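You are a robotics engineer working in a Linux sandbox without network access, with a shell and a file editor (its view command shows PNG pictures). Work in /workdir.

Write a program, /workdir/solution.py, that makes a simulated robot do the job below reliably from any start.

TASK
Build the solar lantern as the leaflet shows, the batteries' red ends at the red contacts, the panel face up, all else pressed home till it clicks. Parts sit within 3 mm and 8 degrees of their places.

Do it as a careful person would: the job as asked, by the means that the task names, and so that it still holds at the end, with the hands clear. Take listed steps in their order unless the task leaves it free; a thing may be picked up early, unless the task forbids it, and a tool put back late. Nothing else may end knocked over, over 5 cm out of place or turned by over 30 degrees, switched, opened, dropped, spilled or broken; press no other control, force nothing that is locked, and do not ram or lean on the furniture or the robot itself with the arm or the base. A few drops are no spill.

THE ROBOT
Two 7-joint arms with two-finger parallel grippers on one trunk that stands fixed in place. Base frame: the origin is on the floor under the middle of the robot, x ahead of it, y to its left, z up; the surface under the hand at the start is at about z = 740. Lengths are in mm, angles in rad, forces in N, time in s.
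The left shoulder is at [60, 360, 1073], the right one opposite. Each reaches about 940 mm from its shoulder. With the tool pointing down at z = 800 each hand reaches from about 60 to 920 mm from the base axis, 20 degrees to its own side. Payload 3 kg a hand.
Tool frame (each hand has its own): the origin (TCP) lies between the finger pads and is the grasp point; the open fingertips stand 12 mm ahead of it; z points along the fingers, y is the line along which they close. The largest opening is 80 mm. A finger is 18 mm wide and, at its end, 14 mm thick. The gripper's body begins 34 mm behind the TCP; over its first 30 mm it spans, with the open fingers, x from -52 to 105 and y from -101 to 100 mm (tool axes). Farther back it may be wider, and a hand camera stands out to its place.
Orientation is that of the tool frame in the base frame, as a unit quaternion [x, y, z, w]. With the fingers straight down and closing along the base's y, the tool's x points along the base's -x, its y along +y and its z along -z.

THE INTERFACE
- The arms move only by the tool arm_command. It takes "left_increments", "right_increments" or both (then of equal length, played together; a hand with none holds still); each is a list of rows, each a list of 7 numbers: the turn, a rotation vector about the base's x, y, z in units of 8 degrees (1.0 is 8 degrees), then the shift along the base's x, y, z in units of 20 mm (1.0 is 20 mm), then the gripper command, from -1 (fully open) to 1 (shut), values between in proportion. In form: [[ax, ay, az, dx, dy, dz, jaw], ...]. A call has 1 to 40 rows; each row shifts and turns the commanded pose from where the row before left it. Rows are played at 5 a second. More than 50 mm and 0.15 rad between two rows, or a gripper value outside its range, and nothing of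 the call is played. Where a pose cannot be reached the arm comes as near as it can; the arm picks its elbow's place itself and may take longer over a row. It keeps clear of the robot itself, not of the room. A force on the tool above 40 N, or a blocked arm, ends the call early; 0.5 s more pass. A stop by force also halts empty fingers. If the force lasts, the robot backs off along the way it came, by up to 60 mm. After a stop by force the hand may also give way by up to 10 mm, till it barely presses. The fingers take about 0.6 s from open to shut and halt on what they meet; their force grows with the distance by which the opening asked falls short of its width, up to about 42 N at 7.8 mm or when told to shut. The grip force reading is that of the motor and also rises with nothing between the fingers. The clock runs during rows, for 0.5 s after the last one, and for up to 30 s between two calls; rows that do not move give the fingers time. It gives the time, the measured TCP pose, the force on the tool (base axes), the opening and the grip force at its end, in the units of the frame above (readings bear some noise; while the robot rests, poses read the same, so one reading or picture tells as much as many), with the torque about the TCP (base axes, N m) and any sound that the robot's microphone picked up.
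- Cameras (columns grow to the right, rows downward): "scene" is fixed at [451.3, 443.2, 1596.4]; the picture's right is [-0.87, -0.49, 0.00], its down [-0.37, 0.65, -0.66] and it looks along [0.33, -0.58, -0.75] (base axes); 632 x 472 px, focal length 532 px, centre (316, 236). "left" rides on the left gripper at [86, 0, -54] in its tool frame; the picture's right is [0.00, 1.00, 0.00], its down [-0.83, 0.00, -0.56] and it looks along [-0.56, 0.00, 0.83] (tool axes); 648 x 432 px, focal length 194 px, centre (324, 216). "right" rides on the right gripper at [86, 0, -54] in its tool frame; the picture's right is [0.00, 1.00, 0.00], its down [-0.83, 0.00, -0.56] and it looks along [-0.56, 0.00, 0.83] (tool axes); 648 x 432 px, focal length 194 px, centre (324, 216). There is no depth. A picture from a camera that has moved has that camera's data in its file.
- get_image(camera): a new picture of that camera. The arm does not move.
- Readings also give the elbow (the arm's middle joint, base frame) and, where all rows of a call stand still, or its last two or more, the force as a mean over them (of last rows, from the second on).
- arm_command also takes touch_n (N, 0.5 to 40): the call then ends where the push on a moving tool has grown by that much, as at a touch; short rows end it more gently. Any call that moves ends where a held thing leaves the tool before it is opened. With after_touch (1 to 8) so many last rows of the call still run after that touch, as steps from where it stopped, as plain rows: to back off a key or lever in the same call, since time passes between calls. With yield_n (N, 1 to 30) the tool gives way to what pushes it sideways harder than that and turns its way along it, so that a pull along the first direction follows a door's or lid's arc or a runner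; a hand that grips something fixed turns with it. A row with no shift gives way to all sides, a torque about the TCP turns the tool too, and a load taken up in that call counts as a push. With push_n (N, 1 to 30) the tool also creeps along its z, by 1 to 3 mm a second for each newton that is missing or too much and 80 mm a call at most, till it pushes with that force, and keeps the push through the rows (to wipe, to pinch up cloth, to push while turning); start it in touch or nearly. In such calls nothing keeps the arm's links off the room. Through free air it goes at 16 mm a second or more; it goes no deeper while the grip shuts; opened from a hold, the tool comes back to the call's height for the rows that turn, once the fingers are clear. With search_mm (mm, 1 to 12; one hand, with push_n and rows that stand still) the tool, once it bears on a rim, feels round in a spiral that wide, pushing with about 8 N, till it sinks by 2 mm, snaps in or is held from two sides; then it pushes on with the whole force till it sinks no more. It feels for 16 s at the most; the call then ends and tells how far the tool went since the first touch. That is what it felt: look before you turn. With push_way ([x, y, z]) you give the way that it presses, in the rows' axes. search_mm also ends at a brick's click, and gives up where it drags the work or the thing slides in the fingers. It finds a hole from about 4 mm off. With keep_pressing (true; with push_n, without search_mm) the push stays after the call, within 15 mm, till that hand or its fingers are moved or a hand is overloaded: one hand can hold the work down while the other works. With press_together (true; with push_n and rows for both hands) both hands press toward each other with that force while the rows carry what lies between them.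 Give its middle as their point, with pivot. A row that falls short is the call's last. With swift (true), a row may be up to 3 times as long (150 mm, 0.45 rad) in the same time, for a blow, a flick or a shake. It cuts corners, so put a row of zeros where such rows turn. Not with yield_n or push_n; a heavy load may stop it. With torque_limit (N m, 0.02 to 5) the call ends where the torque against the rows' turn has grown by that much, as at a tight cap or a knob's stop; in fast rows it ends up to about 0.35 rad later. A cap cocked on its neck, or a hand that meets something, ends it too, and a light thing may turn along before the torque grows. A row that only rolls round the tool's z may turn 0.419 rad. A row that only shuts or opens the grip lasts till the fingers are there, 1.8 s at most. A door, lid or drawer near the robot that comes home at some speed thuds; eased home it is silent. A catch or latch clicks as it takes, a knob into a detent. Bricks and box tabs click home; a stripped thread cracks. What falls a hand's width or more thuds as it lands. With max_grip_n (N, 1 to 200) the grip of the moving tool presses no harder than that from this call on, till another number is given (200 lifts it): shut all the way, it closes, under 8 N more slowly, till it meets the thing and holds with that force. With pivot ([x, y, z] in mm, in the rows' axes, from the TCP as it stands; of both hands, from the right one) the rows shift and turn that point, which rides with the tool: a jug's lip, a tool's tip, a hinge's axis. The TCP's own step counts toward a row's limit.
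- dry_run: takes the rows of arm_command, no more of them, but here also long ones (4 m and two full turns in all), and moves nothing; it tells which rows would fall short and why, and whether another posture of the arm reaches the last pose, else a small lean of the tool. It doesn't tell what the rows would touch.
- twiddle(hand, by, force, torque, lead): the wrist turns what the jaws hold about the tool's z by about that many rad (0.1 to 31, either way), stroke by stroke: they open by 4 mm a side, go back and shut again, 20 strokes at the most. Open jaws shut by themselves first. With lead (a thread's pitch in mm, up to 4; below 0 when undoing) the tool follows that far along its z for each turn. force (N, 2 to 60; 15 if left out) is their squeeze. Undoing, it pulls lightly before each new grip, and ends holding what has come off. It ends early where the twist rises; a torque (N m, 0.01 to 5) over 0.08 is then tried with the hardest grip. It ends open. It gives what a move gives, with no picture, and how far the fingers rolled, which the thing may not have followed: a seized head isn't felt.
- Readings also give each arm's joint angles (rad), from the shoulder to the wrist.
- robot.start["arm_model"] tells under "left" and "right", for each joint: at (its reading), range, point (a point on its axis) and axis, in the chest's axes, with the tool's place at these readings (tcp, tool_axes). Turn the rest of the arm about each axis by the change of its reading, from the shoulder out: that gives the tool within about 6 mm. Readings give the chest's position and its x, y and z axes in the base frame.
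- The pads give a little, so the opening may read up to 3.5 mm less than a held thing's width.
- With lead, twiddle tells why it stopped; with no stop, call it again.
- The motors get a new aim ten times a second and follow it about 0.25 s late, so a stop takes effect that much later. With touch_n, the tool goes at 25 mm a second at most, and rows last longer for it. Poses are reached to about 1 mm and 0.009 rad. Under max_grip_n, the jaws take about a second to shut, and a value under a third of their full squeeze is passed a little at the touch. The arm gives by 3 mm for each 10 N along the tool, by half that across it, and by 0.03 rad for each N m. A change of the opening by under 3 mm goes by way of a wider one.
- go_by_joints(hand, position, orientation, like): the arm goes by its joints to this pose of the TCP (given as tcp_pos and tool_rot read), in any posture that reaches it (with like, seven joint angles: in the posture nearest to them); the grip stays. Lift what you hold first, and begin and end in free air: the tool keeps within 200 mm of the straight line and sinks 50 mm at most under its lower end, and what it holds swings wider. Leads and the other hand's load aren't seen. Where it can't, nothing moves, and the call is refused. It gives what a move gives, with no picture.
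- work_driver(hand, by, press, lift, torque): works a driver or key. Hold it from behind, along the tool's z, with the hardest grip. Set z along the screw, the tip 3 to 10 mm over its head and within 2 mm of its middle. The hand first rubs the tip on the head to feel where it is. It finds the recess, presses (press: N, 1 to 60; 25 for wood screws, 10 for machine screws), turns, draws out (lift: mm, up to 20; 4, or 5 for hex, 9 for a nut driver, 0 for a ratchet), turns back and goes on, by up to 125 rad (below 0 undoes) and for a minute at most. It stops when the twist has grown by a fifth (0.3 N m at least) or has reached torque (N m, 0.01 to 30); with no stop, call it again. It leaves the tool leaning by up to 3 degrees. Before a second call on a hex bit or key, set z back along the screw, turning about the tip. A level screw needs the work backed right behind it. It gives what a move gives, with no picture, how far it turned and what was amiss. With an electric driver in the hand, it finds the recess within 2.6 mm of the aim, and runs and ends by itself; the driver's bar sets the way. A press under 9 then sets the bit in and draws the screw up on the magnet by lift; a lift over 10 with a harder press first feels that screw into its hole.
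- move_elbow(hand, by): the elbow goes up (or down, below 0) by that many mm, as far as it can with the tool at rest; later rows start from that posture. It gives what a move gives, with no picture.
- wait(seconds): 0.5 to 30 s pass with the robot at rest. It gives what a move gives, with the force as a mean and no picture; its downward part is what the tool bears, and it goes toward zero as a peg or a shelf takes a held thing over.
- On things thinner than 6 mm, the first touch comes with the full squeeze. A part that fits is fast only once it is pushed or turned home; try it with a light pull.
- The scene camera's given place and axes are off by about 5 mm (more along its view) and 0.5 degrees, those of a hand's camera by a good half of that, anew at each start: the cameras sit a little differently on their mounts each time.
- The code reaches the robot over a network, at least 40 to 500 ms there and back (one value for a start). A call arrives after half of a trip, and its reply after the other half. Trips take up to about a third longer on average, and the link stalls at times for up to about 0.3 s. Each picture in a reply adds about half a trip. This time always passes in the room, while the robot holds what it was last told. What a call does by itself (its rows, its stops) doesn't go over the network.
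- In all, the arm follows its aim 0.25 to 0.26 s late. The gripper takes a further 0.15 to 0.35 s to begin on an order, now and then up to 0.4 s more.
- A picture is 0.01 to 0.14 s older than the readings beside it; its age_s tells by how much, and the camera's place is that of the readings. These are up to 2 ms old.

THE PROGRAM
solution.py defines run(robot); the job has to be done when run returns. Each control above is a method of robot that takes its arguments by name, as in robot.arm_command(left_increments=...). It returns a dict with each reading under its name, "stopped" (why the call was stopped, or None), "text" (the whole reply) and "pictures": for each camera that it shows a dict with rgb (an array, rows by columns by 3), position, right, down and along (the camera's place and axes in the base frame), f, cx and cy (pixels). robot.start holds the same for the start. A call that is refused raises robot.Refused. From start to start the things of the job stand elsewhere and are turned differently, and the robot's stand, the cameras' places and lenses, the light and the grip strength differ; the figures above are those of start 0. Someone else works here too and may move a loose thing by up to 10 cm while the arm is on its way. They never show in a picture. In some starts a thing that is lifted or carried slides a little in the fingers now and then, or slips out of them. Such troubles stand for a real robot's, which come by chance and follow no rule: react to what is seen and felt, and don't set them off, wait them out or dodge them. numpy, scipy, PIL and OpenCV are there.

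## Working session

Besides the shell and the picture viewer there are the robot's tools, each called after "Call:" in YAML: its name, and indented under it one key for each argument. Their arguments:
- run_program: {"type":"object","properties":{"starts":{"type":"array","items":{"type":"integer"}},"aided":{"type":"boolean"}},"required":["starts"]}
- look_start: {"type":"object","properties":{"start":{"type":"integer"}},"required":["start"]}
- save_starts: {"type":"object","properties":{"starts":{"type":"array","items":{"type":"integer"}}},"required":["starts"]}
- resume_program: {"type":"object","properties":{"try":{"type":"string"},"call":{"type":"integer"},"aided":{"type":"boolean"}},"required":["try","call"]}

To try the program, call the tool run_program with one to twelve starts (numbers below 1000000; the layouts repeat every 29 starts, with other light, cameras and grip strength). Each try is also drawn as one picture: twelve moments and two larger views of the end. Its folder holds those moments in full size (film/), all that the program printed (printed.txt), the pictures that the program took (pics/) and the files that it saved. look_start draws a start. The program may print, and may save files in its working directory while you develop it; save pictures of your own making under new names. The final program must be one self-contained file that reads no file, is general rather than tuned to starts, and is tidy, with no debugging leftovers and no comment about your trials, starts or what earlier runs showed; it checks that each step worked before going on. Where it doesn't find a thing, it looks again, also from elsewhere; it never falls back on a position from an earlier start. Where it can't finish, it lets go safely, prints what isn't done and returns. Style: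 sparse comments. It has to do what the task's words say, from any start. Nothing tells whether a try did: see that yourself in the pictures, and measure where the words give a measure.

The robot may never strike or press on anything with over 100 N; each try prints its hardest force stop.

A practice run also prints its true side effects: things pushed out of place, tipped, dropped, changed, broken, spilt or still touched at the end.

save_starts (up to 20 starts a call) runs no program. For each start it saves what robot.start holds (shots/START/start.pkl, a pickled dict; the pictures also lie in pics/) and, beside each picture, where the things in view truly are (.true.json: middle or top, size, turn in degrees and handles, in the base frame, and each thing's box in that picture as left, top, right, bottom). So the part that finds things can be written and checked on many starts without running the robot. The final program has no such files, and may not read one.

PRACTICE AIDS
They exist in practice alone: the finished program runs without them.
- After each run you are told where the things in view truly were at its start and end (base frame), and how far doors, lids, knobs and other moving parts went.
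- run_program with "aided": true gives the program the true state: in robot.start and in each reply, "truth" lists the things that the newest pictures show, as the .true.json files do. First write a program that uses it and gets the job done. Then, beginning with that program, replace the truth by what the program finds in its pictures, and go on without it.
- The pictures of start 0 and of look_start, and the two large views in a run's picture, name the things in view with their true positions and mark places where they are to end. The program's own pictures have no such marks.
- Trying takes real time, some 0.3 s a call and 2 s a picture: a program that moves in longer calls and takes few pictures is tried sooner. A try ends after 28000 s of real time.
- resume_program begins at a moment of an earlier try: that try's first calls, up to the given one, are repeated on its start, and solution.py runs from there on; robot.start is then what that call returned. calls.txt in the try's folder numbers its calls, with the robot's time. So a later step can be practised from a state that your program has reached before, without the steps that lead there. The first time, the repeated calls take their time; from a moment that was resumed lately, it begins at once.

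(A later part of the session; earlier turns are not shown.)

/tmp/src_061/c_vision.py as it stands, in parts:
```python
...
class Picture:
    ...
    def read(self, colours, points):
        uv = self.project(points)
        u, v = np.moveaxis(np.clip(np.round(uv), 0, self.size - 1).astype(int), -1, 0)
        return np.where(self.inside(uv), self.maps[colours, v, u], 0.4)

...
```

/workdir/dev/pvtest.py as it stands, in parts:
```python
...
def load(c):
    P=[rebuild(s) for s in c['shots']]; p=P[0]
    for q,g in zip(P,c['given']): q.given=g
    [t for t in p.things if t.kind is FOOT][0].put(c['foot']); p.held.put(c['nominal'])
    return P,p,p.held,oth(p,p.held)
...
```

View /tmp/bat061.png

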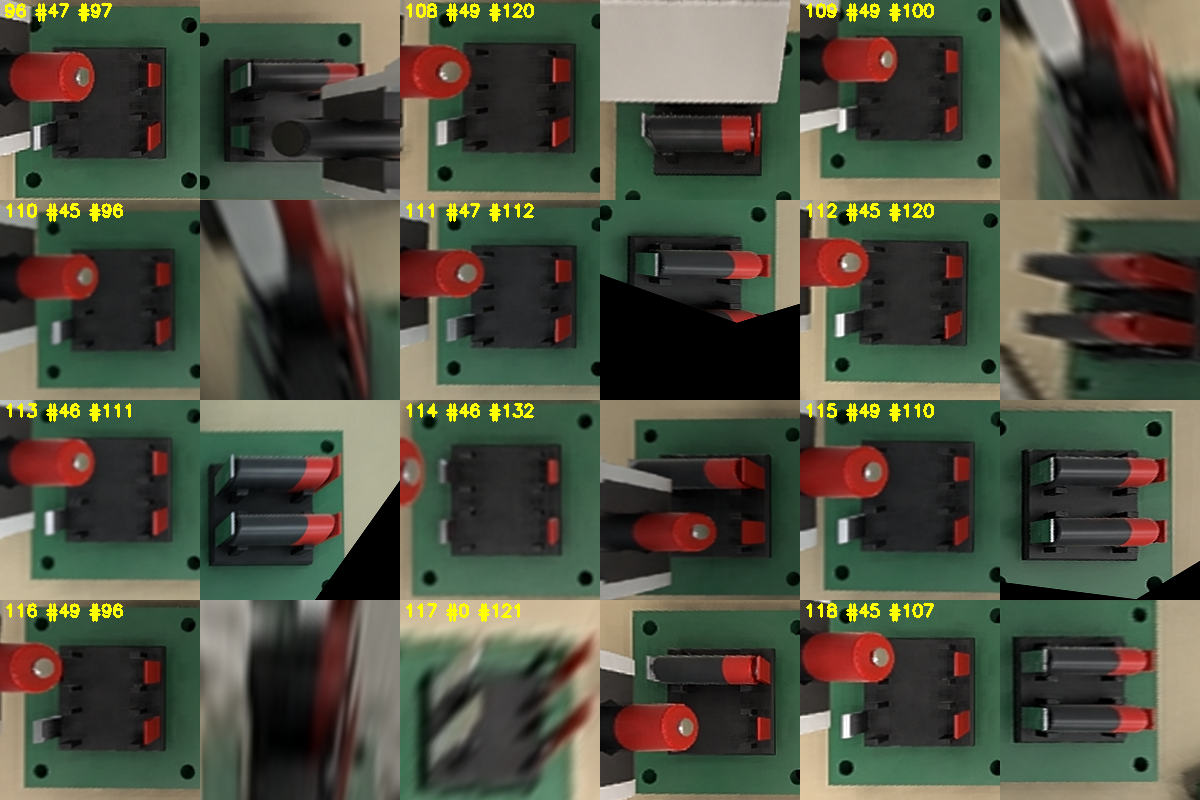

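```bash
cd /workdir; cat > /tmp/bat2.py <<'E'
import json,glob,numpy as np,cv2
feet={96:(705,-74,-106),108:(715,-88,-84),109:(744,-78,-110),110:(752,-66,-107),111:(736,-105,-73),112:(725,-82,-92),113:(742,-57,-101),114:(762,-124,-84),115:(733,-93,-102),116:(786,-81,-69),117:(794,-117,-101),118:(707,-108,-88)}
def views(s):
    x,y,a=feet[s]
    a=np.radians(a); u,v=np.meshgrid(np.linspace(-50,50,200),np.linspace(50,-50,200))
    P=np.stack([x+u*np.cos(a)-v*np.sin(a),y+u*np.sin(a)+v*np.cos(a),0*u+770],-1)
    for j in sorted(glob.glob(f'runs/061_start{s}/pics/*.json')):
        n=int(j.split('/')[-1][:3])
        if not 85<n<215: continue
        c=json.load(open(j)); d=P-np.array(c['position']); z=d@np.array(c['along'])
        if z.min()<20: continue
        mx=(c['cx']+c['f']*(d@np.array(c['right']))/z).astype('f4'); my=(c['cy']+c['f']*(d@np.array(c['down']))/z).astype('f4')
        yield n,cv2.remap(cv2.imread(j[:-5]+'.png'),mx,my,cv2.INTER_CUBIC)
def feat(im):
    b,g,r=im.astype('f4').transpose(2,0,1)+10
    return cv2.GaussianBlur(np.clip((r-g)/(r+g),-.3,.5),(0,0),2)
tpl=feat(dict(views(115))[110])[45:155,35:175]
tiles=[]
for s in feet:
    L=sorted(views(s),key=lambda v:-cv2.matchTemplate(feat(v[1]),tpl,cv2.TM_CCOEFF_NORMED).max())[:2]
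    t=np.hstack([l[1] for l in L]).copy(); cv2.putText(t,f'{s} #{L[0][0]} #{L[1][0]}',(4,16),0,.55,(0,255,255),2); tiles.append(t)
cv2.imwrite('/tmp/bat061b.png',np.vstack([np.hstack(tiles[i:i+3]) for i in range(0,12,3)]))
E
python3 /tmp/bat2.py; cmp solution.py runs/061_start118/solution.py && echo same; grep -nE "open\(|truth|pickle|imwrite|\.save\(" solution.py
```

```text
same
```

View /tmp/bat061b.png

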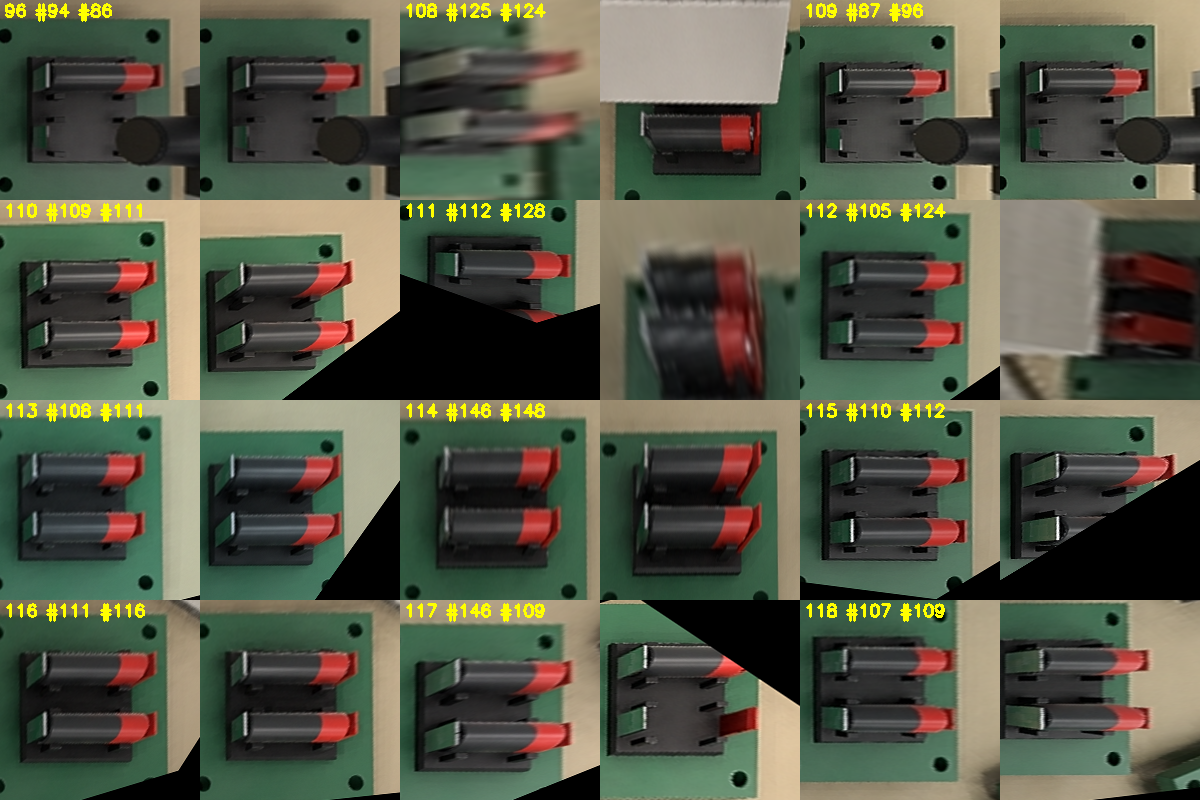

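```bash
cd /workdir; cat > /tmp/bat3.py <<'E'
exec(open('/tmp/bat2.py').read().split('def feat')[0])
rows=[]
for s in (96,109):
    T=[]
    for n,im in views(s):
        if n>=97 and (im.sum(2)>0).mean()>.5 and len(T)<12:
            im=im.copy(); cv2.putText(im,f'{s} #{n}',(4,16),0,.55,(0,255,255),2); T.append(im)
    T+=[T[0]*0]*(12-len(T)); rows+=[np.hstack(T[:6]),np.hstack(T[6:])]
cv2.imwrite('/tmp/bat061c.png',np.vstack(rows))
E
python3 /tmp/bat3.py
```

```text
(no output)
```

View /tmp/bat061c.png

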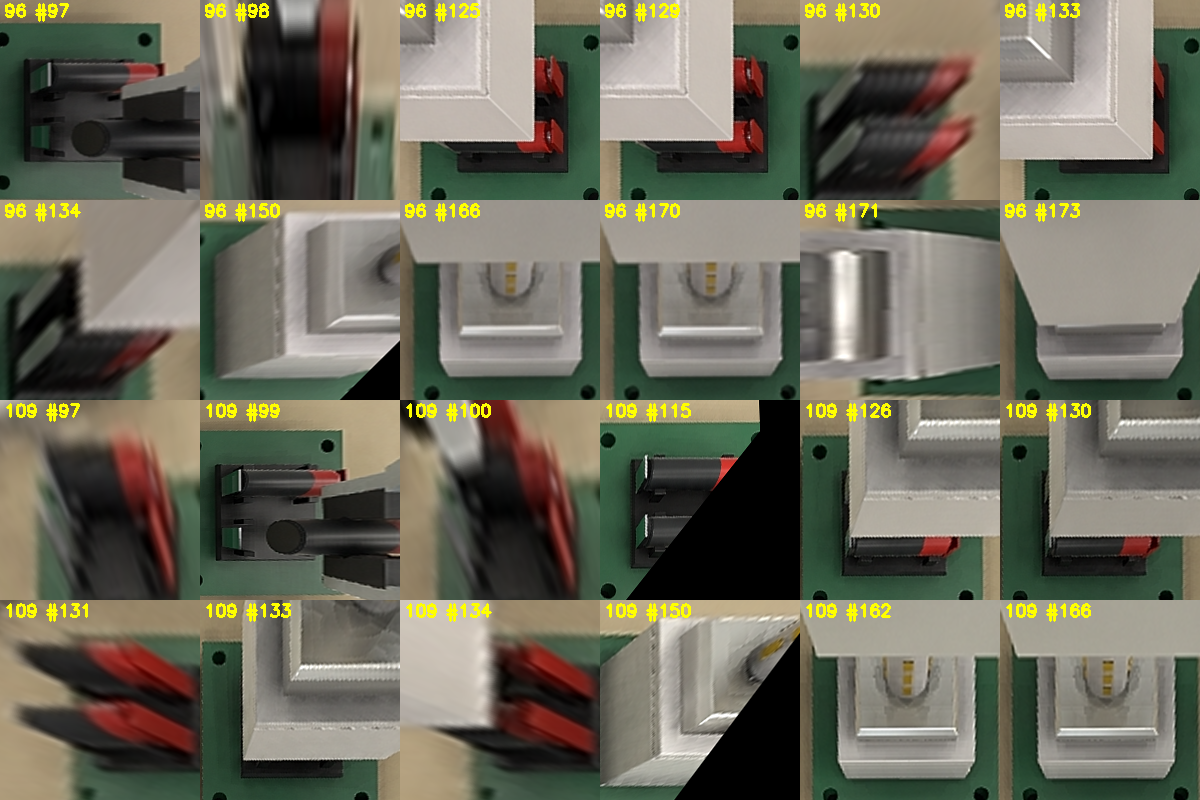

